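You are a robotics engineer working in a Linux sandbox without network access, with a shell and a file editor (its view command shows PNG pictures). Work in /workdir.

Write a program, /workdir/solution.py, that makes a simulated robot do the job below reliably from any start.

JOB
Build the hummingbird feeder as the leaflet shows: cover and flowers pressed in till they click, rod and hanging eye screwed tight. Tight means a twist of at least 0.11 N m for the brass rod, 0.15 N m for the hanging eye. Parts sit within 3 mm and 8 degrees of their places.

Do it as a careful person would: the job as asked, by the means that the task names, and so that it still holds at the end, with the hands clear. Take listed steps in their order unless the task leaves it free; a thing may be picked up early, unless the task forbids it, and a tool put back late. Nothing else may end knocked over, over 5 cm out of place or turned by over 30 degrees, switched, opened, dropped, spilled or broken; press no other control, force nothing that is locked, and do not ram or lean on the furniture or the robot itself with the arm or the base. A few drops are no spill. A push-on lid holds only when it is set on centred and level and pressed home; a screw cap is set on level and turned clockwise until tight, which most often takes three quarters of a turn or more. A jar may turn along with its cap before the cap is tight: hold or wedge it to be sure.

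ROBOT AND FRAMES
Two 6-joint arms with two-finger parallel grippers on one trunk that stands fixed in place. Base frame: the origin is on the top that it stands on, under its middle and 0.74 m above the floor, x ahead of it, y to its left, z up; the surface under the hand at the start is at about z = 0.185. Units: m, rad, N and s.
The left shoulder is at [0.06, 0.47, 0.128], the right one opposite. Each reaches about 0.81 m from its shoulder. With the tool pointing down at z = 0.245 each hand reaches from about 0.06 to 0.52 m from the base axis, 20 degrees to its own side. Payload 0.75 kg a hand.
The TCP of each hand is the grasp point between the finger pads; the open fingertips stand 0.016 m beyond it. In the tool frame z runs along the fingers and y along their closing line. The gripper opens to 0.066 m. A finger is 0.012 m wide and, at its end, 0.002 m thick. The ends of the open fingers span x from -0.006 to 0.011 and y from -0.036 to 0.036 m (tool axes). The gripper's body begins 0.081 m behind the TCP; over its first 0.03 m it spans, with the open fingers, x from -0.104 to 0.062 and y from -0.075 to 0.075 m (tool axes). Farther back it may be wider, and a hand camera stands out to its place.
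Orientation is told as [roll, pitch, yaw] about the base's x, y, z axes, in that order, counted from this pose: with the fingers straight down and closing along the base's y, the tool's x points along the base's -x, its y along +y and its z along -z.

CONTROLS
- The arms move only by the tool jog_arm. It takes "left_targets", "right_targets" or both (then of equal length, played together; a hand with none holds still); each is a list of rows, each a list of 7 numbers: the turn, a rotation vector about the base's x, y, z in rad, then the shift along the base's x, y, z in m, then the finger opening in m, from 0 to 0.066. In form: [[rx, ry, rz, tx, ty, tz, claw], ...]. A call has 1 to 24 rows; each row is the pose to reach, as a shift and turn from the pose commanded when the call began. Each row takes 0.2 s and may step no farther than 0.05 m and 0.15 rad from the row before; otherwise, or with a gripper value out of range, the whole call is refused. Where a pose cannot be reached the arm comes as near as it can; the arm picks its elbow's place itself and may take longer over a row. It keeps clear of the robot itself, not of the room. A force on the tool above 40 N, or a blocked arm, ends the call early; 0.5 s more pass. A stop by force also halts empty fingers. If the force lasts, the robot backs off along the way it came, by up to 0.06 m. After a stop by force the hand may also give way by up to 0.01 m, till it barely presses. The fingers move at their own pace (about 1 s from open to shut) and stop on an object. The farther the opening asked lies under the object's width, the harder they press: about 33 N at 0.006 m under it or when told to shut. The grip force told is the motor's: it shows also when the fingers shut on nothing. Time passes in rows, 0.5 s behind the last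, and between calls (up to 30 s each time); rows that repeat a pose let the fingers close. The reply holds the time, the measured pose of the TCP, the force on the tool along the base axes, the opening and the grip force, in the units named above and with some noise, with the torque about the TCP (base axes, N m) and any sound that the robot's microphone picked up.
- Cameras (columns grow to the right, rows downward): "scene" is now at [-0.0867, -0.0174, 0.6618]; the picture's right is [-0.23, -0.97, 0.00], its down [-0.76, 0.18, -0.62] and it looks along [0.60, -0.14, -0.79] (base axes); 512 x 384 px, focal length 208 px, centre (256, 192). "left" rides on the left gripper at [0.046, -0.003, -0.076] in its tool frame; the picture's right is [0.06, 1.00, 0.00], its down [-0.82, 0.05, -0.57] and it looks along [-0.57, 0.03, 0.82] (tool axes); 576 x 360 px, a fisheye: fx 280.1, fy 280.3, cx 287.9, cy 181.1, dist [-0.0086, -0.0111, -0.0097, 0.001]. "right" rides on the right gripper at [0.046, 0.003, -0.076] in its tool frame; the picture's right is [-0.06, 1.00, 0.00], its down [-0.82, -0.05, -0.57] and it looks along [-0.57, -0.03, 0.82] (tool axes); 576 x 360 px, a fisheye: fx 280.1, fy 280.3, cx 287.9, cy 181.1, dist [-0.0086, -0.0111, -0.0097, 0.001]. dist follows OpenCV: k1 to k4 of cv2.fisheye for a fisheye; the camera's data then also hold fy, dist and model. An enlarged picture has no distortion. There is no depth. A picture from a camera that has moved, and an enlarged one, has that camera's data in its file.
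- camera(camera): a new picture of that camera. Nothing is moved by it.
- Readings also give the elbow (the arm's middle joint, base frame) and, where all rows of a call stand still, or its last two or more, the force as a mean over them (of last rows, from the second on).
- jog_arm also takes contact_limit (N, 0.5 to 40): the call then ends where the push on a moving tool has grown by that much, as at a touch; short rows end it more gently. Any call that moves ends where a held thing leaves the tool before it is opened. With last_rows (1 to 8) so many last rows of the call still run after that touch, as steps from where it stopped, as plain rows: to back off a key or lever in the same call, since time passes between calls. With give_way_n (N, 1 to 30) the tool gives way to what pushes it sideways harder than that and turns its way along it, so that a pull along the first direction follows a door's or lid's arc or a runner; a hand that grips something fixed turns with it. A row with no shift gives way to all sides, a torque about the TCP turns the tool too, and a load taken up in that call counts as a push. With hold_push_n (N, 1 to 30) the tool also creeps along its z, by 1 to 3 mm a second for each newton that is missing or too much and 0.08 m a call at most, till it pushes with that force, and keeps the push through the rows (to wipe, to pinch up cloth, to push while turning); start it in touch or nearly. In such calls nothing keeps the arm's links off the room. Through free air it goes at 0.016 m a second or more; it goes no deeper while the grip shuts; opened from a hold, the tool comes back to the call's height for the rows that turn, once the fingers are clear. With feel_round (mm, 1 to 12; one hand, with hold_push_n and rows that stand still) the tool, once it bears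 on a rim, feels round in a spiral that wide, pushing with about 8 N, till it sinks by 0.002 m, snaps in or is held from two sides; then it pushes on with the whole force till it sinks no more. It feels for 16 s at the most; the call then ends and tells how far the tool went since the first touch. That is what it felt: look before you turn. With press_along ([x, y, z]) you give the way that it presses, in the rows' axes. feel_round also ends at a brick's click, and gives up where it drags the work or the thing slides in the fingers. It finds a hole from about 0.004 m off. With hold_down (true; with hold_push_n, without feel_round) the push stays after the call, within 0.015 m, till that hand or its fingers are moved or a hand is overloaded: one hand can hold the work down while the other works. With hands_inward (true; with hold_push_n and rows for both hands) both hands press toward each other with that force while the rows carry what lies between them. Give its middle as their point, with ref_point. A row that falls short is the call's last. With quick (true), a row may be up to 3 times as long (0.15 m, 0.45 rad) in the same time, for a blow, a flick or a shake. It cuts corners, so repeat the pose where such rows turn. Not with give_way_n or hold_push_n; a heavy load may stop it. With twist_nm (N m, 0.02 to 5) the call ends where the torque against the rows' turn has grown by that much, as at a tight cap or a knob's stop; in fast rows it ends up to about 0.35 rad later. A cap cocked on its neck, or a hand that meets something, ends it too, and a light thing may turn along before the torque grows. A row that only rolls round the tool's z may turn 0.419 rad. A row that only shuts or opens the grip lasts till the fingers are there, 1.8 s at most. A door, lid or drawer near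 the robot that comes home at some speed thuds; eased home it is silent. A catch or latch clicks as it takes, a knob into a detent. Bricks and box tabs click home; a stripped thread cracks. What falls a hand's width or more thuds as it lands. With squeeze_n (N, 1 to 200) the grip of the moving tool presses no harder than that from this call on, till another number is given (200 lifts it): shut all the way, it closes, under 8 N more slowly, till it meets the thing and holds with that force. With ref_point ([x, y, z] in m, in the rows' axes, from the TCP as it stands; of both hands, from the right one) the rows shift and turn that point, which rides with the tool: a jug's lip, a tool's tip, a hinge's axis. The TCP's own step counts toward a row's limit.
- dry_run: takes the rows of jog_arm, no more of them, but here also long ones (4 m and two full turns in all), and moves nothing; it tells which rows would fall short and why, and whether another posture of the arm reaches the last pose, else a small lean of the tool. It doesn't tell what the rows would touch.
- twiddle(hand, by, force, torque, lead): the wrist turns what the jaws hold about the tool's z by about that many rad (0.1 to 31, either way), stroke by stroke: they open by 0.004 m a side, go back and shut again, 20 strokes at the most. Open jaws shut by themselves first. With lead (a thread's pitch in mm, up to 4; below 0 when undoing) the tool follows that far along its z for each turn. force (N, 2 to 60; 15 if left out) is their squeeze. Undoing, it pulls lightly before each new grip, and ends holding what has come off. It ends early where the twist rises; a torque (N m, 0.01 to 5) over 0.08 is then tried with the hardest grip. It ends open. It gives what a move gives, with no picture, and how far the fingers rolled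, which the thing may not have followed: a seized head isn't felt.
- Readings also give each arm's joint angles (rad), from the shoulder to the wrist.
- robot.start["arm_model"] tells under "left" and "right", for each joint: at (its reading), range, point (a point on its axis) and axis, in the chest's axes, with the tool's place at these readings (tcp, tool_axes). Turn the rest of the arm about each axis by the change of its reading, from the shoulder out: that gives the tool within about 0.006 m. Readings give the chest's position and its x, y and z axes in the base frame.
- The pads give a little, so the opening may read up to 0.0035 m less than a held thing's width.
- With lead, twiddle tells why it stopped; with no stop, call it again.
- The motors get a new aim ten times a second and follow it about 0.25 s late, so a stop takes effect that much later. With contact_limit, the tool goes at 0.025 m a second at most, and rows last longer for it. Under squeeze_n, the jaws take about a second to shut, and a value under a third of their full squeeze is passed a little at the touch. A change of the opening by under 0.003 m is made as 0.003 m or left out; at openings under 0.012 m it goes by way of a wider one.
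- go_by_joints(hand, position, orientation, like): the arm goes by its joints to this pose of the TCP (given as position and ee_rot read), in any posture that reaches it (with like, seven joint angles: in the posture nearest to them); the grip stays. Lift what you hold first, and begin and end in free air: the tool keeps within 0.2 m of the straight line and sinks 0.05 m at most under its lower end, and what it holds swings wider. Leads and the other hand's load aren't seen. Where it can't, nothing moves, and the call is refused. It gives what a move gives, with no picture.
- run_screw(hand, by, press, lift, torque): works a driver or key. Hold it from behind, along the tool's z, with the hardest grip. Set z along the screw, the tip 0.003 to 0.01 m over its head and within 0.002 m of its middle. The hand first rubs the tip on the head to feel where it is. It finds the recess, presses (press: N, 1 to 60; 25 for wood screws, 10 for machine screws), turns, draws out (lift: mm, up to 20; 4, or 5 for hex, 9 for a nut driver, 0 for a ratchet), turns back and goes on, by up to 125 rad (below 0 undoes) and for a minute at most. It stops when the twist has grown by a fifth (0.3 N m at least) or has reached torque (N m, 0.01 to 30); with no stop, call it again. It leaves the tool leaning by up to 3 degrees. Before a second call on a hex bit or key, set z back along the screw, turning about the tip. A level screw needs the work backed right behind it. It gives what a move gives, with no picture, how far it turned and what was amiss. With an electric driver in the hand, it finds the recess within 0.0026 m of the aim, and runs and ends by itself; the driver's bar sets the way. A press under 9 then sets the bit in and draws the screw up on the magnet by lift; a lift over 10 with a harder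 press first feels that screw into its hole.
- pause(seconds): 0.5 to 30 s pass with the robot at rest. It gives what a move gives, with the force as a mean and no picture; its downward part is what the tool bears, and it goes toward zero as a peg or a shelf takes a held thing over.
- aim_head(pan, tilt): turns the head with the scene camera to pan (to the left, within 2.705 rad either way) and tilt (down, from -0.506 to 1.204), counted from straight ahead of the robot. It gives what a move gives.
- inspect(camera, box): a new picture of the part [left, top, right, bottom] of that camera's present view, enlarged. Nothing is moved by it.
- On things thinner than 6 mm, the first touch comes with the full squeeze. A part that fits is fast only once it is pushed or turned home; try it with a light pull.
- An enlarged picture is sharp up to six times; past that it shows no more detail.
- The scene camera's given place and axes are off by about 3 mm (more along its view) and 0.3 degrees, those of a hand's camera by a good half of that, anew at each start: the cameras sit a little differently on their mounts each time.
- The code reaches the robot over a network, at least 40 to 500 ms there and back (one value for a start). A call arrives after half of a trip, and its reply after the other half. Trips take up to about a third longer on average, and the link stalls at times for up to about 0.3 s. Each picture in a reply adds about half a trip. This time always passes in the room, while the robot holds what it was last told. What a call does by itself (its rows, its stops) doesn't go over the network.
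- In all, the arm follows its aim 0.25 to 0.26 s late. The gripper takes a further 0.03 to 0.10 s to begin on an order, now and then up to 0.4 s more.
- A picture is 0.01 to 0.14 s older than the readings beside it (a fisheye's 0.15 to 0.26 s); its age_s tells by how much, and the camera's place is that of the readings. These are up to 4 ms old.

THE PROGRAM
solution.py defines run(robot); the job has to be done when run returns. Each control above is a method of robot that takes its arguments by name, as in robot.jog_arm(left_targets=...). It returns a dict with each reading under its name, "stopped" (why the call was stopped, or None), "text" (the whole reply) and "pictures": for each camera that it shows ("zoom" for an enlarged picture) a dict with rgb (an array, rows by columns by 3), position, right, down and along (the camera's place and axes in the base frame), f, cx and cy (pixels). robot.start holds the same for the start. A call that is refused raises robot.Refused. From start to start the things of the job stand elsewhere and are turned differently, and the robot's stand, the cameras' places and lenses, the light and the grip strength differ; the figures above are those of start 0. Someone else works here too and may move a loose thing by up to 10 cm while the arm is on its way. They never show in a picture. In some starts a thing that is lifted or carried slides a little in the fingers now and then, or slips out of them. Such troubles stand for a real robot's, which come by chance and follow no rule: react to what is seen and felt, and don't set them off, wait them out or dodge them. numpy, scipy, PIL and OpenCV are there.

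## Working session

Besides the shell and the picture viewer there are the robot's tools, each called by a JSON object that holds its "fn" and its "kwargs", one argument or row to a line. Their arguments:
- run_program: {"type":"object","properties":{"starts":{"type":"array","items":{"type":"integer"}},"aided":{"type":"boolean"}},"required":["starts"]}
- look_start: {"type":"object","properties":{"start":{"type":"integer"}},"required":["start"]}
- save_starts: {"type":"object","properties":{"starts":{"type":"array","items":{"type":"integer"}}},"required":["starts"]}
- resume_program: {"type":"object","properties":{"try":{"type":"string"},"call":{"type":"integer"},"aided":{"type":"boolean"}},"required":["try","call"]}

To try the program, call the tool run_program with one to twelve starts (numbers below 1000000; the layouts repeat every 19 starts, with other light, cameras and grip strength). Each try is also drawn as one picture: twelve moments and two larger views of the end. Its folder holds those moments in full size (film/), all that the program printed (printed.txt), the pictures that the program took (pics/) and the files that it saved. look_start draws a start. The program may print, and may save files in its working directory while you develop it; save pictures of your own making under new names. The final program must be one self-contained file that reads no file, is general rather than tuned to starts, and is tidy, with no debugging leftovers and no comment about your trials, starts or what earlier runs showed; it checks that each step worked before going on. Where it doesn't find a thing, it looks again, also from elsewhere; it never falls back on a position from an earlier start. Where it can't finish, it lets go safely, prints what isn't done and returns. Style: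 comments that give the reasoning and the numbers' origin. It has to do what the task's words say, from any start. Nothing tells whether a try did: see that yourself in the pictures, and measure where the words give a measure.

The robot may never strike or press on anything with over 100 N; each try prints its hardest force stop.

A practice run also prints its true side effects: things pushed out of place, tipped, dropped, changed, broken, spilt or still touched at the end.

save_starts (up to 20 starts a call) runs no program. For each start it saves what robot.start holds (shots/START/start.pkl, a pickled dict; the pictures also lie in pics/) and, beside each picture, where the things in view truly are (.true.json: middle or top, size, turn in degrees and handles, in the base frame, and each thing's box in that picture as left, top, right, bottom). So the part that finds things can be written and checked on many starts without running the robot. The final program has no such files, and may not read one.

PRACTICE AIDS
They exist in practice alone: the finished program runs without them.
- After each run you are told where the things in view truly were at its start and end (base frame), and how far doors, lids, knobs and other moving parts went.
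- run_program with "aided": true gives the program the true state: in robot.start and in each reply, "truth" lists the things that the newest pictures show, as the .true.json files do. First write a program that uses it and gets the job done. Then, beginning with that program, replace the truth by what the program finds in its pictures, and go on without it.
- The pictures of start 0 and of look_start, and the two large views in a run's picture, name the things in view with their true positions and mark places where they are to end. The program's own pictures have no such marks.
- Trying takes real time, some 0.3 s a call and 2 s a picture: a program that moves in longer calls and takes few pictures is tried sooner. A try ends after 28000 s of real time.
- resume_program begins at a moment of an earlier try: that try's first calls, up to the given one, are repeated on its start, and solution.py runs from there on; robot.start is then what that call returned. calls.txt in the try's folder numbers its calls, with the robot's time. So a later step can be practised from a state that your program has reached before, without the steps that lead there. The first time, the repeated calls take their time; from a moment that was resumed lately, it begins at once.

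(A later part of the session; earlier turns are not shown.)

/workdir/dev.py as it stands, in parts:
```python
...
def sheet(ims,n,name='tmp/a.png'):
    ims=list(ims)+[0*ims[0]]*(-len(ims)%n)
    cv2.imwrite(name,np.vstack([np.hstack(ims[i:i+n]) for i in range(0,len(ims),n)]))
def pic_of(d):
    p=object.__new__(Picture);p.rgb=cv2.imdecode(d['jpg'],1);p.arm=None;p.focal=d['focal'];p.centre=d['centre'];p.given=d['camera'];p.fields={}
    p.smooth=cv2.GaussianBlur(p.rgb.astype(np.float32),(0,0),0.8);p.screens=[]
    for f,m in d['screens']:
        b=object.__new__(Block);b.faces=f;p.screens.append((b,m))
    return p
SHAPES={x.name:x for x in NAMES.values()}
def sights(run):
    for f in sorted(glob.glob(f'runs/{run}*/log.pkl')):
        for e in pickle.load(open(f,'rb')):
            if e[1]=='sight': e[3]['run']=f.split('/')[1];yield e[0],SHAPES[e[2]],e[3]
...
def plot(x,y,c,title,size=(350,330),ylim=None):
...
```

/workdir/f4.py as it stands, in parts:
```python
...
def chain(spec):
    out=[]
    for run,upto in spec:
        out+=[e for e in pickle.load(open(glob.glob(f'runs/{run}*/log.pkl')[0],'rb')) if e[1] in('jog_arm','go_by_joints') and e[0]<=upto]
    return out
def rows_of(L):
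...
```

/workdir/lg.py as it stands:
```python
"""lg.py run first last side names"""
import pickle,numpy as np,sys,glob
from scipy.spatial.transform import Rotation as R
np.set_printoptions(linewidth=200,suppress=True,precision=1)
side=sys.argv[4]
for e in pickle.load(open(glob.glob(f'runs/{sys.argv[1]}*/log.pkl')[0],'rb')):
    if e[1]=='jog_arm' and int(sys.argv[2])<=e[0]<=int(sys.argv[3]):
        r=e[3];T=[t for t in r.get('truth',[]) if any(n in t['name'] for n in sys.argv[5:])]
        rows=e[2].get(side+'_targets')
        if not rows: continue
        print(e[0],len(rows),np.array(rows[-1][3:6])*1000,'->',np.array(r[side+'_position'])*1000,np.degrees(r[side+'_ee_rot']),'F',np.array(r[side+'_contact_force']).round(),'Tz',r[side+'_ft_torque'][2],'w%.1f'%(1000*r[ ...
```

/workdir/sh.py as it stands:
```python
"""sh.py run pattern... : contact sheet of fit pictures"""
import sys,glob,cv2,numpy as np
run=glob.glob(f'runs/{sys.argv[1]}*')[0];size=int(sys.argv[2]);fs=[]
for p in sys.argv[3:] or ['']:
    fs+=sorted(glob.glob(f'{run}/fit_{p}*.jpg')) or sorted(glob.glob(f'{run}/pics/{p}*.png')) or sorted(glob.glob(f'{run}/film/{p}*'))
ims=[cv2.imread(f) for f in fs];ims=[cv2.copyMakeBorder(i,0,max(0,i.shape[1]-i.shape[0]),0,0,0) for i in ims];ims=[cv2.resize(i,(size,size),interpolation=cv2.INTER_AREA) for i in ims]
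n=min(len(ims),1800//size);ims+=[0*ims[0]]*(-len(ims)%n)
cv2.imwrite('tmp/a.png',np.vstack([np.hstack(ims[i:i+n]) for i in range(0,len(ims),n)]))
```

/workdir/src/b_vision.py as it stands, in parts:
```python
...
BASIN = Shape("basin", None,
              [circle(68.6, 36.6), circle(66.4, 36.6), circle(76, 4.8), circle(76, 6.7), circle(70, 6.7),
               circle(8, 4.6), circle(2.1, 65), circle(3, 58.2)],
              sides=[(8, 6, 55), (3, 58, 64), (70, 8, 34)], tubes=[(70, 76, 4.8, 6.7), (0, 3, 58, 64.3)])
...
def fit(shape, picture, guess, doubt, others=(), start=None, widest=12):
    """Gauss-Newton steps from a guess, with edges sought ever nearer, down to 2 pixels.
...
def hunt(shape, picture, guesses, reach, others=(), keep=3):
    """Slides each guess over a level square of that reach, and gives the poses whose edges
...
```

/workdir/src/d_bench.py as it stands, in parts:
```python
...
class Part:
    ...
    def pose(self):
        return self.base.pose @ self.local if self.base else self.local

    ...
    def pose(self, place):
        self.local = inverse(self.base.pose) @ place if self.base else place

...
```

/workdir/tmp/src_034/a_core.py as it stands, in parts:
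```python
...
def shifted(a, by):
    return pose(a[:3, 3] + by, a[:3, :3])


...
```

```bash
cd /workdir && cut -c1-230 runs/038_start2/printed.txt | head -90
```

```text
## 0 find the parts call 0 t 0.0
== 0 at call 11
## 1 calibrate the arms call 11 t 8.3
 [13] sight_of perch ring by right m0.91 s0.87 at [ 440.9 -264.     2.2] moved [  6.  -17.1  -1.1] [-3.4 -1.4 -0.4]
 [14] sight_of perch ring by right m0.93 s0.86 at [ 437.1 -252.9    2.5] moved [-0.1  0.  -0.1] [-0.1 -0.   0.2]
 [17] sight_of cover by left m0.88 s0.90 at [432.5 289.8   5.5] moved [-4.6 -7.5 -0.5] [-2.1  0.7  1.9]
 [18] sight_of cover by left m0.83 s0.90 at [433.5 294.5   5.1] moved [-0.2  0.1 -0.1] [-0.  0.  0.]
== 1 at call 18
## 2 draw the basin near call 18 t 45.5
 [20] sight_of basin by left m0.90 s0.91 at [463.6  39.9   0.4] moved [-1.6 -2.2 -0.8] [ 0.  -0.1  0. ]
 [22] sight_of basin by left m0.90 s0.67 at [463.6  39.2   0.1] moved [ 0.1 -0.7 -0.3] [-0.2 -0.1 -0. ]
   28 aim l tilt7 [461.7  40.6  54.3] [ 4.9 -5.5] F [ 6. -6. -1.] Tz 0.02 roll -0.027 w 32.1 | 465 37 0 y128.0 t0
   28 aim l tilt7 [461.7  40.6  54.3] [ 4.9 -5.5] F [ 6. -6. -1.] Tz 0.02 roll -0.027 w 32.1 | 465 37 0 y128.0 t0
   29 grasp l tilt7 [461.7  40.7  54.4] [ 4.9 -5.5] F [ 7. -7. -0.] Tz -0.02 roll -0.027 w 15.0 | 465 38 0 y128.0 t0
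   [30] jog_arm stopped in row 4 (left hand): the held thing left the tool; the commanded pose i 
Trying to draw the basin near: the left arm was stopped: stopped in row 4 (left hand): the held thing left the tool; the commanded pose is now the measured one.
!! recover None call 30
## 2 draw the basin near call 40 t 77.6
 [42] sight_of basin by left m0.93 s0.92 at [462.2  40.2   0.4] moved [-2.4 -2.9 -0.9] [-0.  -0.1  0. ]
 [44] sight_of basin by left m0.91 s0.68 at [462.3  41.1  -0.2] moved [ 0.2  0.8 -0.5] [-0.  0.  0.]
   47 aim l tilt7 [460.8  42.5  52.7] [ 5.1 -5.3] F [ 6. -6. -2.] Tz 0.03 roll -0.029 w 32.1 | 465 38 0 y127.0 t0
   48 aim l tilt7 [461.   42.5  56. ] [ 5.1 -5.3] F [-4.  4. -9.] Tz -0.02 roll -0.029 w 32.1 | 465 38 0 y127.0 t0
   49 grasp l tilt8 [461.7  41.   60.1] [ 5.5 -5.9] F [ 22. -24.   1.] Tz -0.01 roll -0.030 w 15.0 | 465 39 0 y127.0 t0
 [51] sight_of basin by left m0.85 s0.43 at [463.3  41.   29.3] moved [-0.7  1.9 -4. ] [ 0.5  0.3 -0. ]
 [53] sight_of basin by left m0.87 s0.43 at [410.4  21.2  24.1] moved [ 0. -0. -0.] [-0.1  0.   0. ]
 [57] sight_of basin by left m0.87 s0.59 at [410.6  20.9   0.1] moved [-0.   0.5  0.6] [-0.  0. -0.]
== 2 at call 57
## 3 put on the perch ring call 57 t 108.2
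 [60] sight_of perch ring by right m0.96 s0.86 at [ 437.5 -251.8    3. ] moved [0.5 1.  0.5] [ 0.  -0.1  0. ]
 [62] sight_of perch ring by right m0.89 s0.65 at [ 438.6 -250.9    3.8] moved [1.4 0.7 0.8] [ 0.1 -0.1  0.3]
   69 aim r tilt1 [ 438.4 -346.7   41. ] [-1.2 -0.6] F [-6. -3. -0.] Tz -0.07 roll 0.339 w 22.2 | 412 18 0 y117.0 t0
   71 aim r tilt3 [ 436.5 -347.1   32.9] [-2.8 -1.1] F [-10.  -4.  -2.] Tz 0.1 roll 0.337 w 22.2 | 412 18 0 y117.0 t0
   73 grasp r tilt3 [ 438.8 -346.2   34.8] [-2.4 -1. ] F [7. 2. 1.] Tz 0.01 roll 0.339 w 4.5 | 434 -252 5 y90.0 t0
 [75] sight_of perch ring by right m0.89 s0.44 at [ 442.2 -250.5   31.5] moved [ 1.7 -1.1 -0.5] [-0.4  0.1 -0.8]
 [77] sight_of perch ring by right m0.91 s0.44 at [415.9  22.1  58.2] moved [ 0.3 -0.4 -0.8] [-0.8 -0.2 -0.1]
 [77] sight_of basin by right m0.64 s0.52 at [420.7  17.5  -2.4] moved [10.1 -3.4 -2.6] [-0.7  0.1 -0.2]
 [79] sight_of perch ring by right m0.90 s0.44 at [423.1  18.5  50.2] moved [ 0.  -0.1 -0.6] [-0.3 -0.1  0.1]
 [79] sight_of basin by right m0.68 s0.57 at [420.8  18.1  -2.8] moved [ 0.   0.7 -0.4] [-0.4 -0.1  0. ]
   84 aim r tilt3 [454.3 -66.4 128.7] [-0.5  2.6] F [-22. -22.  -9.] Tz 0.0 roll 0.498 w 4.5 | 420 23 103 y107.0 t3 | 412 18 0 y117.0 t0
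   85 bring r tilt5 [456.1 -66.1  62.4] [-4.8 -1.6] F [-8. -9.  6.] Tz 0.0 roll 0.498 w 4.5 | 421 23 37 y107.0 t4 | 412 18 0 y117.0 t0
   [88] jog_arm  ['the right tool went since the first touch: [-0.0024, 0.0001, 0.0]']
   88 feel r tilt2 [453.1 -68.5  14.6] [-0.8  2. ] F [-12. -14.  11.] Tz -0.03 roll 0.497 w 2.4 | 436 -28 88 y102.0 t70 | 409 30 0 y118.0 t0
   88 lower=True r tilt2 [453.1 -68.5  14.6] [-0.8  2. ] F [-12. -14.  11.] Tz -0.03 roll 0.497 w 2.4 | 436 -28 88 y102.0 t70 | 409 30 0 y118.0 t0
 [91] sight_of perch ring by right m0.21 s0.54 at [418.9  31.8 -13.6] moved [-9.1  8.3 -0.8] [ 0.8 -1.8  0.2]
Trying to put on the perch ring: the perch ring isn't where it should be.
!! recover perch ring call 91
Trying to put on the perch ring: can't find the perch ring.
!! recover None call 116
Trying to put on the perch ring: can't find the perch ring.
!! recover None call 140
Trying to put on the perch ring: can't find the perch ring.
!! recover None call 164
## 3 put on the perch ring call 179 t 355.2
 [181] sight_of perch ring by left m0.59 s0.87 at [406.9  35.1   6.1] moved [ 2.6 -1.4 -0.2] [ 0.2 -0.1 28.2]
 [183] sight_of perch ring by left m0.65 s0.60 at [405.5  34.7   6.4] moved [-1.2 -0.4  0.2] [-0.1 -0.  -0.4]
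   187 aim l tilt8 [489.9  81.4  39.5] [ 3.7 -6.7] F [ 6. -6. -1.] Tz 0.0 roll 0.374 w 21.6 | 408 32 0 y118.0 t0
   187 aim l tilt8 [489.9  81.4  39.5] [ 3.7 -6.7] F [ 6. -6. -1.] Tz 0.0 roll 0.374 w 21.6 | 408 32 0 y118.0 t0
   188 grasp l tilt8 [489.5  81.1  39.6] [ 3.6 -6.9] F [ 5. -4.  0.] Tz 0.05 roll 0.373 w 5.1 | 403 45 6 y110.0 t0
 [190] sight_of perch ring by left m0.30 s0.39 at [407.6  42.6  39.7] moved [1.6 8.6 0.3] [ 1.1 -0.1 -0.4]
 [190] sight_of perch ring by left m0.39 s0.39 at [407.2  41.   38.5] moved [ 2.6  4.5 -1.1] [-3.7 -1.4 -0.2]
 [190] sight_of perch ring by left m0.22 s0.46 at [405.3  40.3  36.2] moved [-2.1  8.9 -3.6] [-1.7  1.8  1. ]
 [190] sight_of perch ring by left m0.20 s0.34 at [408.1  45.6  39.4] moved [ 4.8  6.5 -0.7] [-4.2 -0.9 -0.1]
 [190] sight_of perch ring by left m0.19 s0.50 at [407.3  38.8  40.4] moved [-1.4  9.9 -0. ] [-0.9 -1.  -0.9]
 [190] sight_of perch ring by left m0.17 s0.37 at [400.2  49.6  38.5] moved [-1.5  7.5 -2.9] [0.3 1.7 0.6]
 [190] sight_of perch ring by left m0.14 s0.55 at [410.4  34.8  42.1] moved [0.1 8.9 0.3] [ 0.3 -0.6 -0.2]
 [190] sight_of perch ring by left m0.10 s0.31 at [410.5  37.2  40.6] moved [10.7 -8.3 -3. ] [ 0.9 -1.8  4.1]
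 [190] sight_of perch ring by left m0.09 s0.56 at [412.6  32.3  41.4] moved [ 0.6  9.6 -2.8] [-0.9  1.7  0.4]
Trying to put on the perch ring: the perch ring isn't where it should be.
 [194] sight_of perch ring by left m0.32 s0.41 at [407.9  42.8  31.6] moved [ 2.7  8.1 -4.4] [-0.9  4.  -0.9]
 [194] sight_of perch ring by left m0.38 s0.38 at [406.8  43.8  37.7] moved [2.9 6.5 1.5] [-3.3 -2.6 -1.4]
 [194] sight_of perch ring by left m0.20 s0.46 at [405.6  40.7  35.3] moved [-1.   8.5 -0.9] [-0.7  0.6  0.2]
 [194] sight_of perch ring by left m0.23 s0.35 at [405.6  46.5  33.2] moved [ 3.1  6.6 -3.4] [-3.   1.4  0.1]
 [194] sight_of perch ring by left m0.21 s0.48 at [406.7  38.7  36.2] moved [-1.2  9.1 -0.7] [-1.4 -0.5 -0.5]
 [194] sight_of perch ring by left m0.17 s0.33 at [402.2  44.6  38.3] moved [1.3 1.7 0.4] [ 0.1 -0.1  1. ]
 [194] sight_of perch ring by left m0.18 s0.56 at [408.3  36.8  37.8] moved [-1.2 10.2 -0.4] [-0.3 -1.7 -0.6]
 [194] sight_of perch ring by left m0.10 s0.31 at [407.8  39.2  40.8] moved [ 8.7 -7.   0.6] [ 0.4 -1.3  1.5]
 [194] sight_of perch ring by left m0.12 s0.55 at [412.3  32.2  38.6] moved [ 1.1  8.8 -2. ] [-0.8  1.8  0.8]
Not done: put on the perch ring; press on the cover; press in a flower; press in a flower; press in a flower; bring the feeder under a hand; set the rod on; screw the rod tight; put on the moat cup; set the eye on; screw the eye t
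```

```bash
cd /workdir && cut -c1-230 runs/038_start3/printed.txt | head -60; grep -v "sight_of" runs/038_start0/printed.txt | cut -c1-200 | head -70
```

```text
## 0 find the parts call 0 t 0.0
== 0 at call 11
## 1 calibrate the arms call 11 t 7.2
 [13] sight_of perch ring by right m0.96 s0.88 at [ 425.1 -288.5    6.4] moved [ 0.4 -5.5  6.1] [-2.4 -2.6  0.8]
 [14] sight_of perch ring by right m0.95 s0.88 at [ 416.2 -281.     6. ] moved [-0.1 -0.2  0.3] [-0. -0. -0.]
 [17] sight_of cover by left m0.91 s0.91 at [446.6 244.5   4. ] moved [-7.8  6.   4.5] [1.1 1.8 0.1]
 [18] sight_of cover by left m0.93 s0.91 at [452.1 241.5   6.2] moved [-0.1  0.3 -0. ] [0.  0.1 0. ]
== 1 at call 25
## 2 draw the basin near call 25 t 46.5
 [27] sight_of basin by left m0.90 s0.86 at [572.1   9.3   1.4] moved [0.  3.  5.4] [-0.1  0.1  0. ]
 [29] sight_of basin by left m0.91 s0.68 at [572.8   7.8   2. ] moved [ 1.  -1.2  0.6] [-0.2  0.  -0. ]
   34 aim l tilt38 [567.6  12.8  56.5] [ 24.4 -25.3] F [ 0. -1.  0.] Tz -0.01 roll 0.116 w 31.8 | 569 5 0 y-111.0 t0
   34 aim l tilt38 [567.6  12.8  56.5] [ 24.4 -25.3] F [ 0. -1.  0.] Tz -0.01 roll 0.116 w 31.8 | 569 5 0 y-111.0 t0
   35 grasp l tilt38 [568.2  12.6  57.2] [ 24.5 -25.3] F [-13.  11.  -0.] Tz 0.04 roll 0.116 w 15.2 | 569 5 0 y-111.0 t0
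 [37] sight_of basin by left m0.83 s0.46 at [572.   10.1  23.9] moved [-1.1  1.1 -1.1] [-0.1 -0.   0. ]
 [39] sight_of basin by left m0.83 s0.46 at [408.5 -16.2  19.3] moved [ 0. -0. -0.] [-0.  0.  0.]
 [43] sight_of basin by left m0.94 s0.64 at [409.1 -19.7   0. ] moved [ 0.1  0.3 -0.3] [ 0.2  0.  -0. ]
== 2 at call 43
## 3 put on the perch ring call 43 t 83.1
 [46] sight_of perch ring by right m0.96 s0.87 at [ 416.3 -280.6    5.9] moved [ 0.2  0.3 -0.2] [-0.1 -0.   0. ]
 [48] sight_of perch ring by right m0.89 s0.67 at [ 414.9 -281.5    5.2] moved [-1.4 -0.9 -0.7] [-0.1 -0.   0.3]
   51 aim r tilt0 [ 412.8 -377.6   37.7] [ 0.1 -0.3] F [-1.  0. -1.] Tz 0.01 roll 0.283 w 21.8 | 406 -26 0 y-121.0 t0
   51 aim r tilt0 [ 412.8 -377.6   37.7] [ 0.1 -0.3] F [-1.  0. -1.] Tz 0.01 roll 0.283 w 21.8 | 406 -26 0 y-121.0 t0
   52 grasp r tilt0 [ 413.  -377.6   37.7] [ 0.1 -0.3] F [-1. -0. -0.] Tz 0.03 roll 0.283 w 5.6 | 407 -284 5 y95.0 t0
 [54] sight_of perch ring by right m0.41 s0.44 at [ 411.3 -285.2   35.9] moved [-5.9 -4.2 -0.6] [1.8 4.  1.9]
 [54] sight_of perch ring by right m0.48 s0.43 at [ 409.6 -286.5   39.4] moved [-4.8 -5.5  2.7] [-0.7 -5.3  0.1]
 [54] sight_of perch ring by right m0.26 s0.53 at [ 410.2 -283.8   32.1] moved [-9.7 -2.7 -4.7] [ 1.6 -0.3  0.5]
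 [54] sight_of perch ring by right m0.27 s0.38 at [ 403.1 -280.7   34.6] moved [-8.6  0.2 -2.7] [ 3.   1.4 -1.5]
 [54] sight_of perch ring by right m0.20 s0.54 at [ 414.3 -282.6   38.2] moved [-8.4 -1.4  0.8] [-1.   0.3  0.3]
 [54] sight_of perch ring by right m0.22 s0.39 at [ 400.5 -280.9   35.8] moved [-7.9 -0.1 -2.7] [ 2.9 -0.9 -1.8]
 [54] sight_of perch ring by right m0.19 s0.61 at [ 414.  -281.7   32.8] moved [-12.   -0.5  -5.8] [ 3.9 -2.5 -1.2]
 [54] sight_of perch ring by right m0.13 s0.41 at [ 397.2 -286.    38.5] moved [-7.6 -5.2 -2.3] [ 1.7 -0.9 -0.2]
 [54] sight_of perch ring by right m0.11 s0.62 at [ 416.9 -283.6   38.4] moved [-12.6  -2.3  -2.5] [ 2.6 -1.9 -4.1]
Trying to put on the perch ring: the perch ring isn't where it should be.
!! recover perch ring call 54
 [60] sight_of perch ring by right m0.53 s0.47 at [ 406.7 -286.6   35.6] moved [-8.8 -4.5  1.1] [-0.9  1.8  0.6]
 [60] sight_of perch ring by right m0.47 s0.45 at [ 408.9 -289.7   37.5] moved [-3.9 -7.7  2.7] [-0.9 -4.4  2.5]
 [60] sight_of perch ring by right m0.22 s0.50 at [ 411.4 -286.9   33.8] moved [-7.  -4.7 -0.9] [ 0.4  0.6 -0.1]
 [60] sight_of perch ring by right m0.27 s0.44 at [ 407.5 -284.1   30.3] moved [-2.5 -2.1 -5. ] [ 2.3 -6.4 -0.4]
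 [60] sight_of perch ring by right m0.22 s0.54 at [ 412.6 -283.9   36.6] moved [-8.5 -1.7  1.3] [-1.1 -0.4  0.1]
 [60] sight_of perch ring by right m0.21 s0.39 at [ 399.  -282.1   34. ] moved [-7.8 -0.2 -2.6] [ 1.7 -1.3 -1.7]
 [60] sight_of perch ring by right m0.18 s0.59 at [ 415.4 -283.6   37.8] moved [-9.  -1.3  1.3] [-2.  -0.5  0.7]
 [60] sight_of perch ring by right m0.11 s0.40 at [ 395.5 -286.8   37.7] moved [-7.7 -5.  -1.2] [ 1.6 -1.5  0.6]
 [60] sight_of perch ring by right m0.09 s0.61 at [ 416.3 -283.5   36.7] moved [-11.6  -1.1  -2. ] [ 3.4 -1.4 -3.7]
## 3 put on the perch ring call 60 t 111.3
 [62] sight_of perch ring by right m0.66 s0.46 at [410.  -19.8  53.3] moved [-0.3 -0.7  0.6] [-0.9 -1.   0.7]
 [62] sight_of perch ring by right m0.37 s0.46 at [412.2 -17.3  52.2] moved [ 4.1  3.3 -1.7] [ 2.8 -7.8  0.2]
 [62] sight_of perch ring by right m0.29 s0.52 at [411.2 -17.4  48.8] moved [-1.3  0.2 -3. ] [0.9 1.7 1. ]
 [62] sight_of perch ring by right m0.27 s0.37 at [401.5 -20.3  51.4] moved [-4.5  1.7 -4.1] [ 1.7  1.3 -1.1]
 [62] sight_of perch ring by right m0.28 s0.53 at [405.8 -16.   49.5] moved [-9.1 -0.1 -1.8] [ 1.5  0.9 -0.7]
 [62] sight_of perch ring by right m0.22 s0.38 at [401.8 -22.2  55.5] moved [-2.   1.3 -2.4] [ 1.4  2.3 -1.2]
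 [62] sight_of perch ring by right m0.19 s0.59 at [410.4 -14.6  53. ] moved [-7.5 -0.7  1.7] [-0.6 -0.2 -0.2]
 [62] sight_of perch ring by right m0.20 s0.35 at [393.8 -29.   60.7] moved [-8.  -3.9 -0.7] [ 0.  -0.9 -0.1]
 [62] sight_of perch ring by right m0.17 s0.64 at [414.2 -12.9  50. ] moved [-7.3 -1.5 -2.1] [0.9 0.6 0.4]
 [62] sight_of basin by right m0.91 s0.70 at [404.2 -26.1  -1.1] moved [-4.9 -6.3 -1.2] [-0.1 -0.2  0. ]
 [64] sight_of perch ring by right m0.67 s0.46 at [406.1 -24.8  54.6] moved [ 0.1 -0.1 -0.1] [-0.2 -0.1 -0. ]
 [64] sight_of perch ring by right m0.48 s0.45 at [409.8 -23.6  54.9] moved [ 5.9  2.5 -1. ] [ 3.1 -4.4  1.3]
 [64] sight_of perch ring by right m0.42 s0.50 at [404.9 -22.2  48.7] moved [-3.3  1.  -5. ] [1.7 7.4 1.5]
 [64] sight_of perch ring by right m0.28 s0.37 at [397.1 -25.6  53.2] moved [-4.9  1.9 -4.5] [ 1.5  2.5 -2.1]
 [64] sight_of perch ring by right m0.28 s0.53 at [402.  -21.2  52.8] moved [-8.5  0.3 -0.4] [0.  0.5 0. ]
## 0 find the parts call 0 t 0.0
== 0 at call 11
## 1 calibrate the arms call 11 t 7.6
== 1 at call 18
## 2 draw the basin near call 18 t 45.5
   25 aim r tilt0 [456.4 -89.5  54.9] [-0.2 -0.3] F [5. 6. 6.] Tz 0.05 roll -0.019 w 32.1 | 460 -89 0 y-67.0 t0
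   25 aim r tilt0 [456.4 -89.5  54.9] [-0.2 -0.3] F [5. 6. 6.] Tz 0.05 roll -0.019 w 32.1 | 460 -89 0 y-67.0 t0
   26 grasp r tilt0 [456.7 -89.4  54. ] [-0.2 -0.2] F [5. 6. 9.] Tz 0.03 roll -0.020 w 14.8 | 460 -89 0 y-67.0 t0
== 2 at call 34
## 3 put on the perch ring call 34 t 71.0
   40 aim r tilt0 [ 420.7 -423.    38.6] [0.2 0.1] F [ 4. -0.  6.] Tz 0.01 roll 0.082 w 22.3 | 404 -91 0 y-66.0 t0
   40 aim r tilt0 [ 420.7 -423.    38.6] [0.2 0.1] F [ 4. -0.  6.] Tz 0.01 roll 0.082 w 22.3 | 404 -91 0 y-66.0 t0
   41 grasp r tilt0 [ 420.4 -423.1   38.3] [0.1 0.1] F [-1.  0.  3.] Tz -0.06 roll 0.082 w 5.7 | 412 -327 5 y96.0 t0
   48 aim r tilt2 [ 461.1 -166.2   87.6] [1.6 1.2] F [6. 4. 0.] Tz 0.03 roll 0.052 w 5.7 | 407 -89 54 y127.0 t2 | 404 -91 0 y-66.0 t0
   49 bring r tilt1 [ 459.1 -167.7   62.5] [-0.6 -0.5] F [-16. -11.  -2.] Tz -0.04 roll 0.050 w 5.7 | 404 -91 29 y127.0 t1 | 404 -91 0 y-66.0 t0
   52 lower=True r tilt2 [ 460.6 -166.5   40.6] [-1.3 -1. ] F [-16. -13.   1.] Tz 0.01 roll 0.050 w 5.7 | 405 -91 8 y127.0 t2 | 404 -91 0 y-66.0 t0
== 3 at call 55
## 4 press on the cover call 55 t 102.8
   66 aim l tilt30 [426.4 148.7  42.3] [ 20.1 -20.1] F [ 1. -2.  7.] Tz -0.11 roll 0.183 w 50.0 | 404 -91 0 y-66.0 t0
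   67 aim l tilt30 [426. 149.  40.] [ 20. -20.] F [-7.  6.  2.] Tz 0.02 roll 0.180 w 50.0 | 404 -91 0 y-66.0 t0
   68 grasp l tilt30 [426.2 149.   39.9] [ 19.9 -20. ] F [-7.  5.  2.] Tz 0.09 roll 0.186 w 32.6 | 430 142 5 y91.0 t0
   75 aim l tilt30 [400.9 -84.2 105.2] [ 19.8 -20.9] F [-3.  4. -2.] Tz 0.01 roll -0.318 w 32.6 | 405 -92 69 y91.0 t1 | 404 -91 0 y-66.0 t0
   76 bring l tilt28 [400.5 -83.2  80.3] [ 18.9 -19.2] F [-15.  24.  -3.] Tz -0.01 roll -0.317 w 32.6 | 404 -90 44 y91.0 t1 | 404 -91 0 y-66.0 t0
   78 lower=True l tilt28 [400.7 -84.   66.2] [ 18.8 -19. ] F [-6. 11.  3.] Tz 0.02 roll -0.318 w 32.6 | 404 -91 30 y91.0 t0 | 404 -91 0 y-66.0 t0
   [84] jog_arm  ['heard: snap']
   84 press l tilt28 [400.8 -84.   63.8] [ 18.6 -18.9] F [-11.  18.  17.] Tz -0.22 roll -0.313 w 32.2 | 404 -91 28 y92.0 t0 | 404 -91 0 y-66.0 t0
== 4 at call 87
## 5 press in a flower call 87 t 152.7
   93 aim l tilt37 [587.6  92.5  41.1] [ 17.5 -30.1] F [ 2. -0.  6.] Tz -0.23 roll 0.812 w 43.0 | 404 -91 0 y-66.0 t0
   93 aim l tilt37 [587.6  92.5  41.1] [ 17.5 -30.1] F [ 2. -0.  6.] Tz -0.23 roll 0.812 w 43.0 | 404 -91 0 y-66.0 t0
   94 grasp l tilt38 [587.1  92.2  39.8] [ 17.5 -30.2] F [-3.  2.  6.] Tz -0.06 roll 0.814 w 27.3
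   102 aim l tilt38 [452.6 -80.4  93.9] [  6.9 -34.4] F [-2.  2. -2.] Tz 0.02 roll 0.686 w 27.3 | 404 -91 0 y-66.0 t0
   103 bring l tilt36 [452.1 -79.5  73. ] [  6.1 -33.4] F [-20.  21.   2.] Tz 0.14 roll 0.688 w 27.3 | 404 -91 0 y-66.0 t0
   [104] jog_arm  ['the left tool went since the first touch: [-0.003, 0.0025, -0.0006]']
   104 feel l tilt39 [450.4 -78.5  66.4] [  7.3 -35.1] F [ 20. -20.  14.] Tz -0.21 roll 0.740 w 27.3 | 404 -91 0 y-68.0 t0
   104 lower=True l tilt39 [450.4 -78.5  66.4] [  7.3 -35.1] F [ 20. -20.  14.] Tz -0.21 roll 0.740 w 27.3 | 404 -91 0 y-68.0 t0
   [107] jog_arm  ['heard: snap']
   107 press l tilt38 [449.5 -77.4  65. ] [  7.5 -34.8] F [ 12. -11.  20.] Tz -0.03 roll 0.736 w 27.3 | 402 -90 0 y-68.0 t0
== 5 at call 110
## 6 press in a flower call 110 t 205.4
   117 aim l tilt15 [589.2 148.   42.6] [  7.6 -12.9] F [ 4. -1.  6.] Tz -0.03 roll 0.582 w 43.0 | 399 -87 0 y-67.0 t0
   118 aim l tilt15 [589.2 148.3  40.6] [  7.5 -12.7] F [-16.   9.   1.] Tz 0.04 roll 0.582 w 43.0 | 399 -87 0 y-67.0 t0
   119 grasp l tilt15 [589.2 148.3  40.1] [  7.5 -12.8] F [-2.  3.  4.] Tz -0.12 roll 0.583 w 27.3
   127 aim l tilt17 [372.4 -41.3  92.2] [  8.  -14.6] F [-5.  8. -5.] Tz 0.04 roll 0.019 w 27.3 | 399 -87 0 y-67.0 t0
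   128 bring l tilt15 [371.6 -40.4  72.6] [  7. -13.] F [-9. 13.  4.] Tz 0.02 roll 0.019 w 27.3 | 399 -87 0 y-67.0 t0
   [129] jog_arm stopped in row 4 (left hand): it sank and bears again, or is held from two sides ['the left tool went since the first touch: [0.0022, -0.0022, -0.0014]', 'heard: snap']
   129 feel l tilt17 [374.8 -44.1  65.1] [  7.9 -14.7] F [-7. 11. -4.] Tz 0.03 roll 0.027 w 27.3 | 403 -92 0 y-66.0 t0
   129 lower=True l tilt17 [374.8 -44.1  65.1] [  7.9 -14.7] F [-7. 11. -4.] Tz 0.03 roll 0.027 w 27.3 | 403 -92 0 y-66.0 t0
   129 press l tilt17 [374.8 -44.1  65.1] [  7.9 -14.7] F [-7. 11. -4.] Tz 0.03 roll 0.027 w 27.3 | 403 -92 0 y-66.0 t0
== 6 at call 132
## 7 press in a flower call 132 t 247.0
Trying to press in a flower: the left hand has no way to hold the flower.
!! recover None call 135
## 7 press in a flower call 141 t 266.0
Trying to press in a flower: the left hand has no way to hold the flower.
!! recover None call 143
## 7 press in a flower call 149 t 284.3
Trying to press in a flower: the left hand has no way to hold the flower.
!! recover None call 151
## 7 press in a flower call 157 t 301.7
Trying to press in a flower: the left hand has no way to hold the flower.
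!! recover None call 159
## 7 press in a flower call 165 t 320.3
Trying to press in a flower: the left hand has no way to hold the flower.
Not done: press in a flower; bring the feeder under a hand; set the rod on; screw the rod tight; put on the moat cup; set the eye on; screw the eye tight.
```

```bash
cd /workdir && cat g1.py g2.py; python3 sh.py 038_start2 600 077_basin 079_basin 079_ring; cp tmp/a.png tmp/b.png; python3 sh.py 038_start3 600 054 064_basin 048
```

```text
import pickle,sys,glob,numpy as np
from solution import *
np.set_printoptions(linewidth=220,suppress=True,precision=1)
st=pickle.load(open('shots/1/start.pkl','rb')) if glob.glob('shots/1/start.pkl') else pickle.load(open(glob.glob('shots/*/start.pkl')[0],'rb'))
class R: start=st
side=sys.argv[2];arm=Arm(R,side)
L=[e for r in sys.argv[1].split(',') for e in pickle.load(open(glob.glob(f'runs/{r}*/log.pkl')[0],'rb')) if e[1] in('jog_arm','go_by_joints','pause')]
d={};[d.__setitem__(e[0],e) for e in L];L=[d[k] for k in sorted(d)]
cmd=None
for n,name,k,r in L:
    if name=='go_by_joints' and k['hand']==side:
        cmd=pose(np.array(k['position'])*1000,Rotation.from_euler('xyz',k['orientation']).as_matrix()@FINGERS_DOWN)
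    elif name=='jog_arm' and side+'_targets' in k and cmd is not None:
        row=np.array(k[side+'_targets'][-1]);cmd=pose(cmd[:3,3]+1000*row[3:6],turn(row[:3])@cmd[:3,:3])
    if r['stopped']: cmd=None
    arm.take(r)
    q=np.array(r[side+'_joint angles']);sg=1 if side=='left' else -1
    qq=np.array([-sg*q[0],1.375-q[1],q[3]+1.375-np.pi/2,q[4],q[5],q[6]])
    if int(sys.argv[3])<=n<=int(sys.argv[4]) and cmd is not None:
        c=arm.backward(cmd)
        print(n,len(k.get(side+'_targets',[])),'cmd',c*1e3,'lag(pose)',(c-arm.joints)*1e3,'lag(q)',(c-qq)*1e3,r['t'])
from f4 import *
ims=[]
for spec,side in (([('034_start1',999)],'left'),([('034_start1',999)],'right'),([('034_start4',999)],'left'),([('027',73),('030',247),('031',999)],'right')):
    D=rows_of(chain(spec))
    for j in range(5):
        S=[d for d in D if d[1]==side and abs(d[3][j])>0.006 and d[5][2]<10]
        x=[306*np.cos(d[2][1])+300*np.cos(d[2][1]-d[2][2]) for d in S]
        ims.append(plot(x,[1000*d[4][j] for d in S],[d[3][j]>0 for d in S],f'{spec[0][0]} {side} {j}',ylim=(-20,60) if j==1 else (-24,24)))
sheet(ims,5)
```

View /workdir/tmp/b.png

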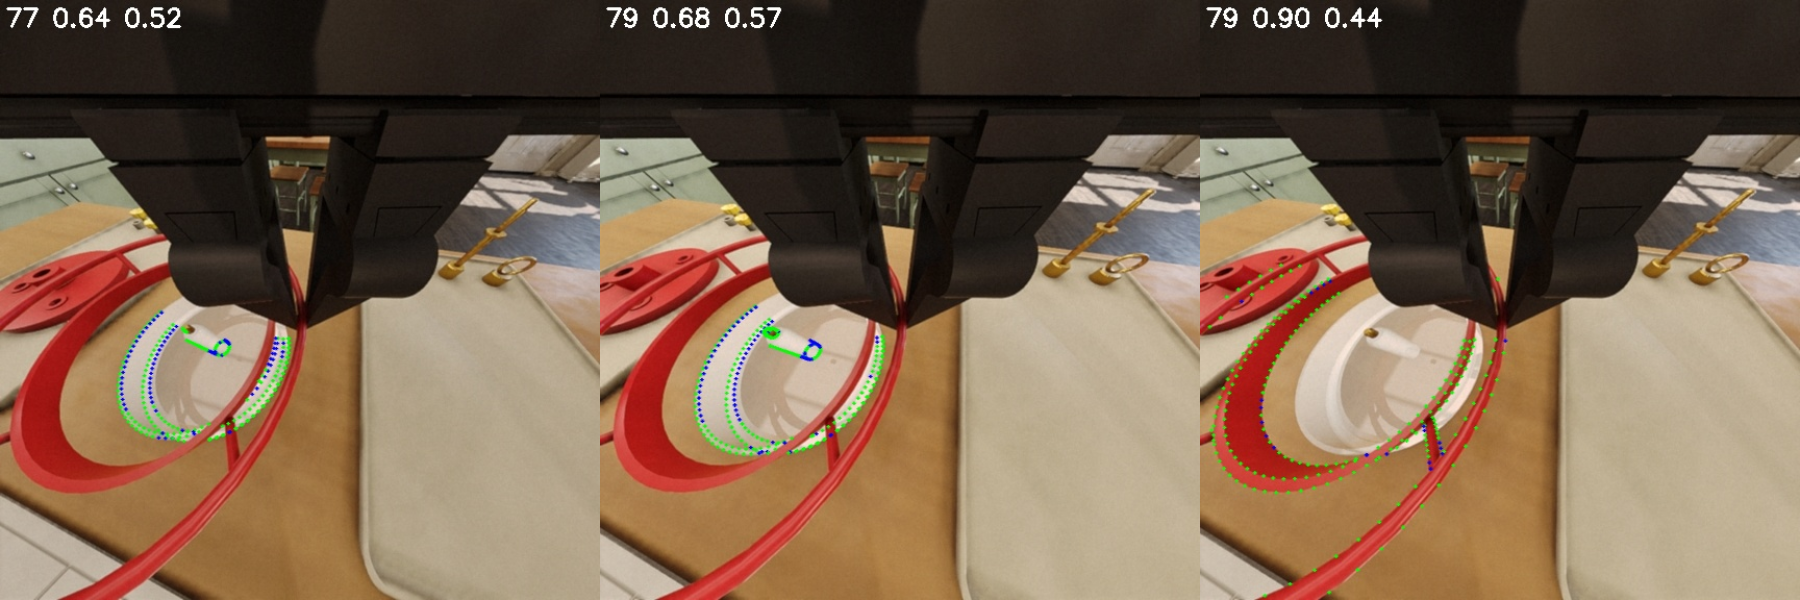

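View /workdir/tmp/a.png

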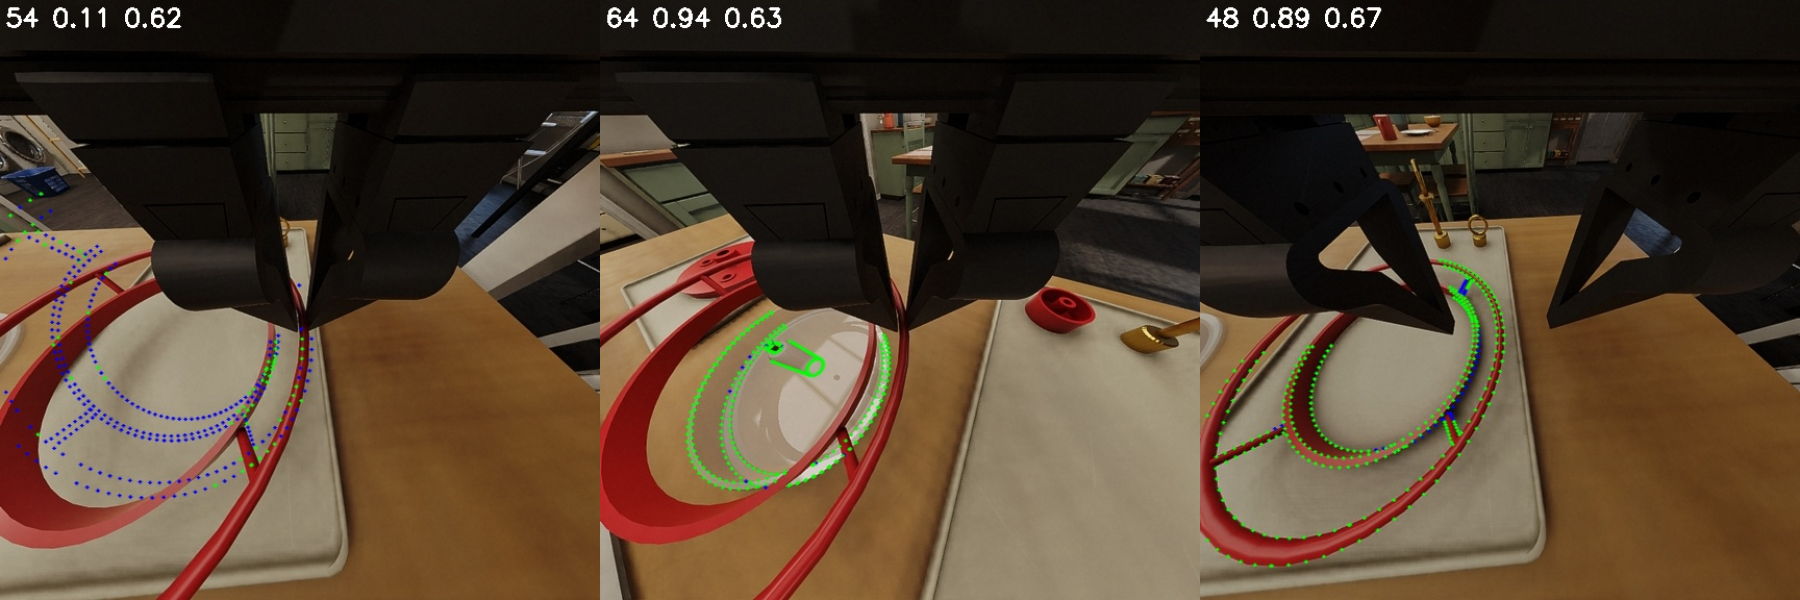

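```bash
cd /workdir && cat f4.py; cat > h1.py <<'EOF'
from dev import *
for n,sh,d in sights('038_start2'):
    if n in (77,79) and sh is BASIN:
        p=pic_of(d);oth=[(SHAPES[a],b) for a,b in d['others']]
        print(n,d['guess'][:3,3],d['pose'][:3,3],d['match'],d['doubt'],d['camera'][:3,3])
        print([(round(s,2),g[:3,3]) for s,g in hunt(sh,p,[d['guess']],20,oth,keep=5)])
        R=[]
        for dx,dy in itertools.product(range(-12,5,3),repeat=2):
            g=shifted(d['pose'],(dx,dy,2));s=fit(sh,p,g,d['doubt'],oth,widest=4);R.append((s.match,s.pose[:3,3],np.degrees(s.pose[:2,2]),dx,dy))
        for r in sorted(R,key=lambda r:-r[0])[:8]: print(r)
EOF
python3 h1.py
```

```text
from dev import *
import sys
class R0: pass
r=R0();r.start=pickle.load(open(glob.glob('shots/*/start.pkl')[0],'rb'))
arms={s:Arm(r,s) for s in ('left','right')}
def chain(spec):
    out=[]
    for run,upto in spec:
        out+=[e for e in pickle.load(open(glob.glob(f'runs/{run}*/log.pkl')[0],'rb')) if e[1] in('jog_arm','go_by_joints') and e[0]<=upto]
    return out
def rows_of(L):
    cmd={};D=[];prev={}
    for n,name,k,rep in L:
        side=k.get('hand') or ('left' if 'left_targets' in k else 'right');a=arms[side]
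        a.take(rep)
        if name=='go_by_joints':
            cmd[side]=pose(np.array(k['position'])*1000,Rotation.from_euler('xyz',k['orientation']).as_matrix()@FINGERS_DOWN)
        else:
            row=k[side+'_targets'][-1];c=cmd[side]
            cmd[side]=pose(c[:3,3]+1000*np.array(row[3:6]),turn(np.array(row[:3]))@c[:3,:3])
            if rep['stopped']: cmd[side]=a.forward(a.joints)
        q=a.joints
        if side in prev: D.append((n,side,q,q-prev[side],a.backward(cmd[side])-q,a.force.copy(),a.width))
        prev[side]=q
    return D
if __name__=='__main__':
    D=rows_of(chain([('027',73),('030',247),('031',999)]))
    ims=[]
    for i,side in enumerate(('left','right')):
        for j in range(5):
            S=[d for d in D if d[1]==side and abs(d[3][j])>0.003 and d[5][2]<10]
            x=[306*np.cos(d[2][1])+300*np.cos(d[2][1]-d[2][2]) for d in S]
            ims.append(plot(x,[1000*d[4][j] for d in S],[d[3][j]>0 for d in S],f'{side} {j}'))
    sheet(ims,5)
77 [410.62  20.89   0.12] [420.72  17.46  -2.44] 0.6441947565543071 (15, 4, 0.02) [397.31 -80.54 163.9 ]
[(np.float64(0.54), array([419.92,  13.91,   0.12])), (np.float64(0.36), array([431.55,  11.59,   0.12])), (np.float64(0.35), array([410.62,  41.81,   0.12])), (np.float64(0.32), array([426.9 ,   2.29,   0.12])), (np.float64(0.31), array([401.32,  41.81,   0.12]))]
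(np.float64(0.5373134328358209), array([420.74,  16.75,  -2.15]), array([-0.02,  0.15]), 0, -3)
(np.float64(0.5207547169811321), array([421.13,  16.69,   0.12]), array([-0.4 ,  1.86]), 0, 0)
(np.float64(0.43190661478599224), array([422.54,  17.12,  -1.62]), array([1.37, 0.91]), 3, 0)
(np.float64(0.4250871080139373), array([418.78,  16.88,  -0.34]), array([-0.57,  1.83]), -3, 0)
(np.float64(0.4189723320158103), array([423.28,  15.56,  -0.8 ]), array([0.92, 0.33]), 3, -3)
(np.float64(0.35447761194029853), array([423.32,  12.1 ,  -1.39]), array([-0.25,  0.52]), 3, -6)
(np.float64(0.34962406015037595), array([420.46,  21.84,  -1.88]), array([ 0.64, -0.33]), 0, 3)
(np.float64(0.348), array([422.91,  22.17,  -2.78]), array([-0.5 , -0.32]), 3, 3)
79 [420.72  17.46  -2.44] [420.77  18.12  -2.8 ] 0.6804123711340206 (15, 4, 0.02) [405.97 -83.96 156.82]
[(np.float64(0.61), array([420.72,  17.46,  -2.44])), (np.float64(0.36), array([411.54,  38.11,  -2.44])), (np.float64(0.32), array([434.49,  19.75,  -2.44])), (np.float64(0.29), array([423.02,  33.52,  -2.44])), (np.float64(0.27), array([432.2 ,  -3.2 ,  -2.44]))]
(np.float64(0.6701030927835051), array([420.83,  17.87,  -2.63]), array([-0.09,  0.39]), 0, -3)
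(np.float64(0.6323024054982818), array([421.17,  17.86,  -1.79]), array([-0.56, -0.09]), 0, 0)
(np.float64(0.39057239057239057), array([418.86,  16.91,  -0.05]), array([-0.84,  1.68]), -3, 0)
(np.float64(0.38028169014084506), array([423.01,  17.72,  -1.64]), array([0.77, 0.72]), 3, 0)
(np.float64(0.37543859649122807), array([422.46,  17.63,  -3.59]), array([ 0.86, -0.76]), 3, -3)
(np.float64(0.3170731707317073), array([421.33,  12.06,   0.92]), array([-0.69, -0.06]), 0, -6)
(np.float64(0.2881944444444444), array([421.15,  21.49,  -0.8 ]), array([ 0.  , -0.06]), 0, 3)
(np.float64(0.27927927927927926), array([414.49,  16.82,  -2.29]), array([-0.08, -0.03]), -6, -3)
```

```bash
cd /workdir && python3 lg.py 038_start2 74 90 right perch\ ring basin | cut -c1-220; python3 -c "
import cv2
a=cv2.imread('runs/038_start2/fit_079_basin.jpg')[250:470,80:320];b=cv2.imread('runs/038_start2/fit_079_ring.jpg')[250:470,80:320]
import numpy as np
cv2.imwrite('tmp/a.png',cv2.resize(np.hstack([a,b]),None,fx=3.6,fy=3.6,interpolation=cv2.INTER_CUBIC))"
cat > h2.py <<'EOF'
from f4 import *
ims=[]
for run in sys.argv[1:]:
  D=rows_of(chain([(run,999)]))
  for side in ('left','right'):
    for j in (0,1,2,3,4):
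        S=[d for d in D if d[1]==side and abs(d[3][j])>0.004 and d[5][2]<10]
        x=[306*np.cos(d[2][1])+300*np.cos(d[2][1]-d[2][2]) for d in S]
        ims.append(plot(x,[1000*d[4][j] for d in S],[d[3][j]>0 for d in S],f'{run} {side} {j}',size=(350,230),ylim=(-20,60) if j==1 else (-24,24)))
sheet(ims,5,'tmp/b.png')
EOF
python3 h2.py 038_start0 038_start2 038_start3
```

```text
74 4 [ 2.4  0.4 32. ] -> [ 441.2 -346.8   62.7] [-4.2  2.1  2.1] F [ -0.  -0. -11.] Tz 0.04 w4.5 | 412 18 33 y117.0 t0 | 436 -251 48 y90.0 t1 
76 14 [ -7.4 277.3   6. ] -> [440.1 -69.1  87.6] [-2.8 -0.6 17.6] F [3. 3. 5.] Tz -0.03 w4.5 | 412 18 33 y117.0 t0 | 408 20 76 y106.0 t2 
78 3 [10.6 -4.  -2.7] -> [447.6 -72.8  79.7] [-2.6  0.2 17.6] F [-20. -20.  -4.] Tz -0.03 w4.5 | 412 18 33 y117.0 t0 | 415 17 68 y107.0 t1 
80 2 [ 1.3  3.8 12.7] -> [449.1 -69.   88.6] [-1.8 -0.4 17.6] F [-12. -12.  -3.] Tz -0.02 w4.5 | 412 18 33 y117.0 t0 | 417 21 78 y107.0 t2 
81 2 [ 0.2 -0.   9.4] -> [449.9 -68.9  97.7] [-1.7 -0.6 17.6] F [-18. -18.  -7.] Tz -0.04 w4.5 | 412 18 33 y117.0 t0 | 417 21 87 y107.0 t2 
82 2 [1.1 0.4 9.1] -> [450.7 -68.1 106.9] [-1.4 -0.8 17.6] F [-14. -14.  -6.] Tz -0.03 w4.5 | 412 18 33 y117.0 t0 | 418 21 97 y107.0 t2 
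83 2 [0.6 0.6 9.2] -> [451.8 -67.  116.5] [-1.  -1.2 17.6] F [-7. -8. -2.] Tz -0.04 w4.5 | 412 18 33 y117.0 t0 | 419 22 106 y107.0 t3 
84 2 [0.5 0.5 9.6] -> [452.6 -66.4 128. ] [-0.8 -1.6 17.6] F [-22. -22.  -9.] Tz 0.0 w4.5 | 412 18 33 y117.0 t0 | 420 23 118 y107.0 t3 
85 16 [  1.1   0.9 -74.9] -> [454.3 -66.1  61.8] [-3.6  3.7 17.4] F [-8. -9.  6.] Tz 0.0 w4.5 | 412 18 33 y117.0 t0 | 421 23 52 y107.0 t4 
86 5 [-2.  -0.1 22.4] -> [453.  -68.9  57.9] [-3.   2.7 17.8] F [25. 25.  3.] Tz -0.05 w4.2 | 412 19 33 y117.0 t0 | 420 21 61 y106.0 t9 
87 4 [-0.3 -0.4 -4.2] -> [452.7 -69.2  56.3] [-2.2  1.5 17.8] F [24. 23.  4.] Tz -0.03 w4.2 | 412 19 33 y117.0 t0 | 421 21 66 y106.0 t12 
88 4 [0. 0. 0.] -> [451.3 -68.3  13.9] [-1.2 -1.  18.2] F [-12. -14.  11.] Tz -0.03 w2.4 | 409 30 33 y118.0 t0 | 436 -28 103 y102.0 t70 
89 6 [ 4.3  4.8 23.2] -> [448.6 -62.   14.2] [-0.5 -1.4 18. ] F [11. 13.  2.] Tz -0.05 w18.6 | 409 31 33 y118.0 t0 | 408 30 21 y119.0 t0 
90 4 [-1.5  6.9 46.3] -> [448.2 -57.4  44.2] [ 0.1 -2.3 17.4] F [ 0. -0. -9.] Tz 0.03 w18.6 | 409 31 33 y118.0 t0 | 408 30 21 y119.0 t0 
```

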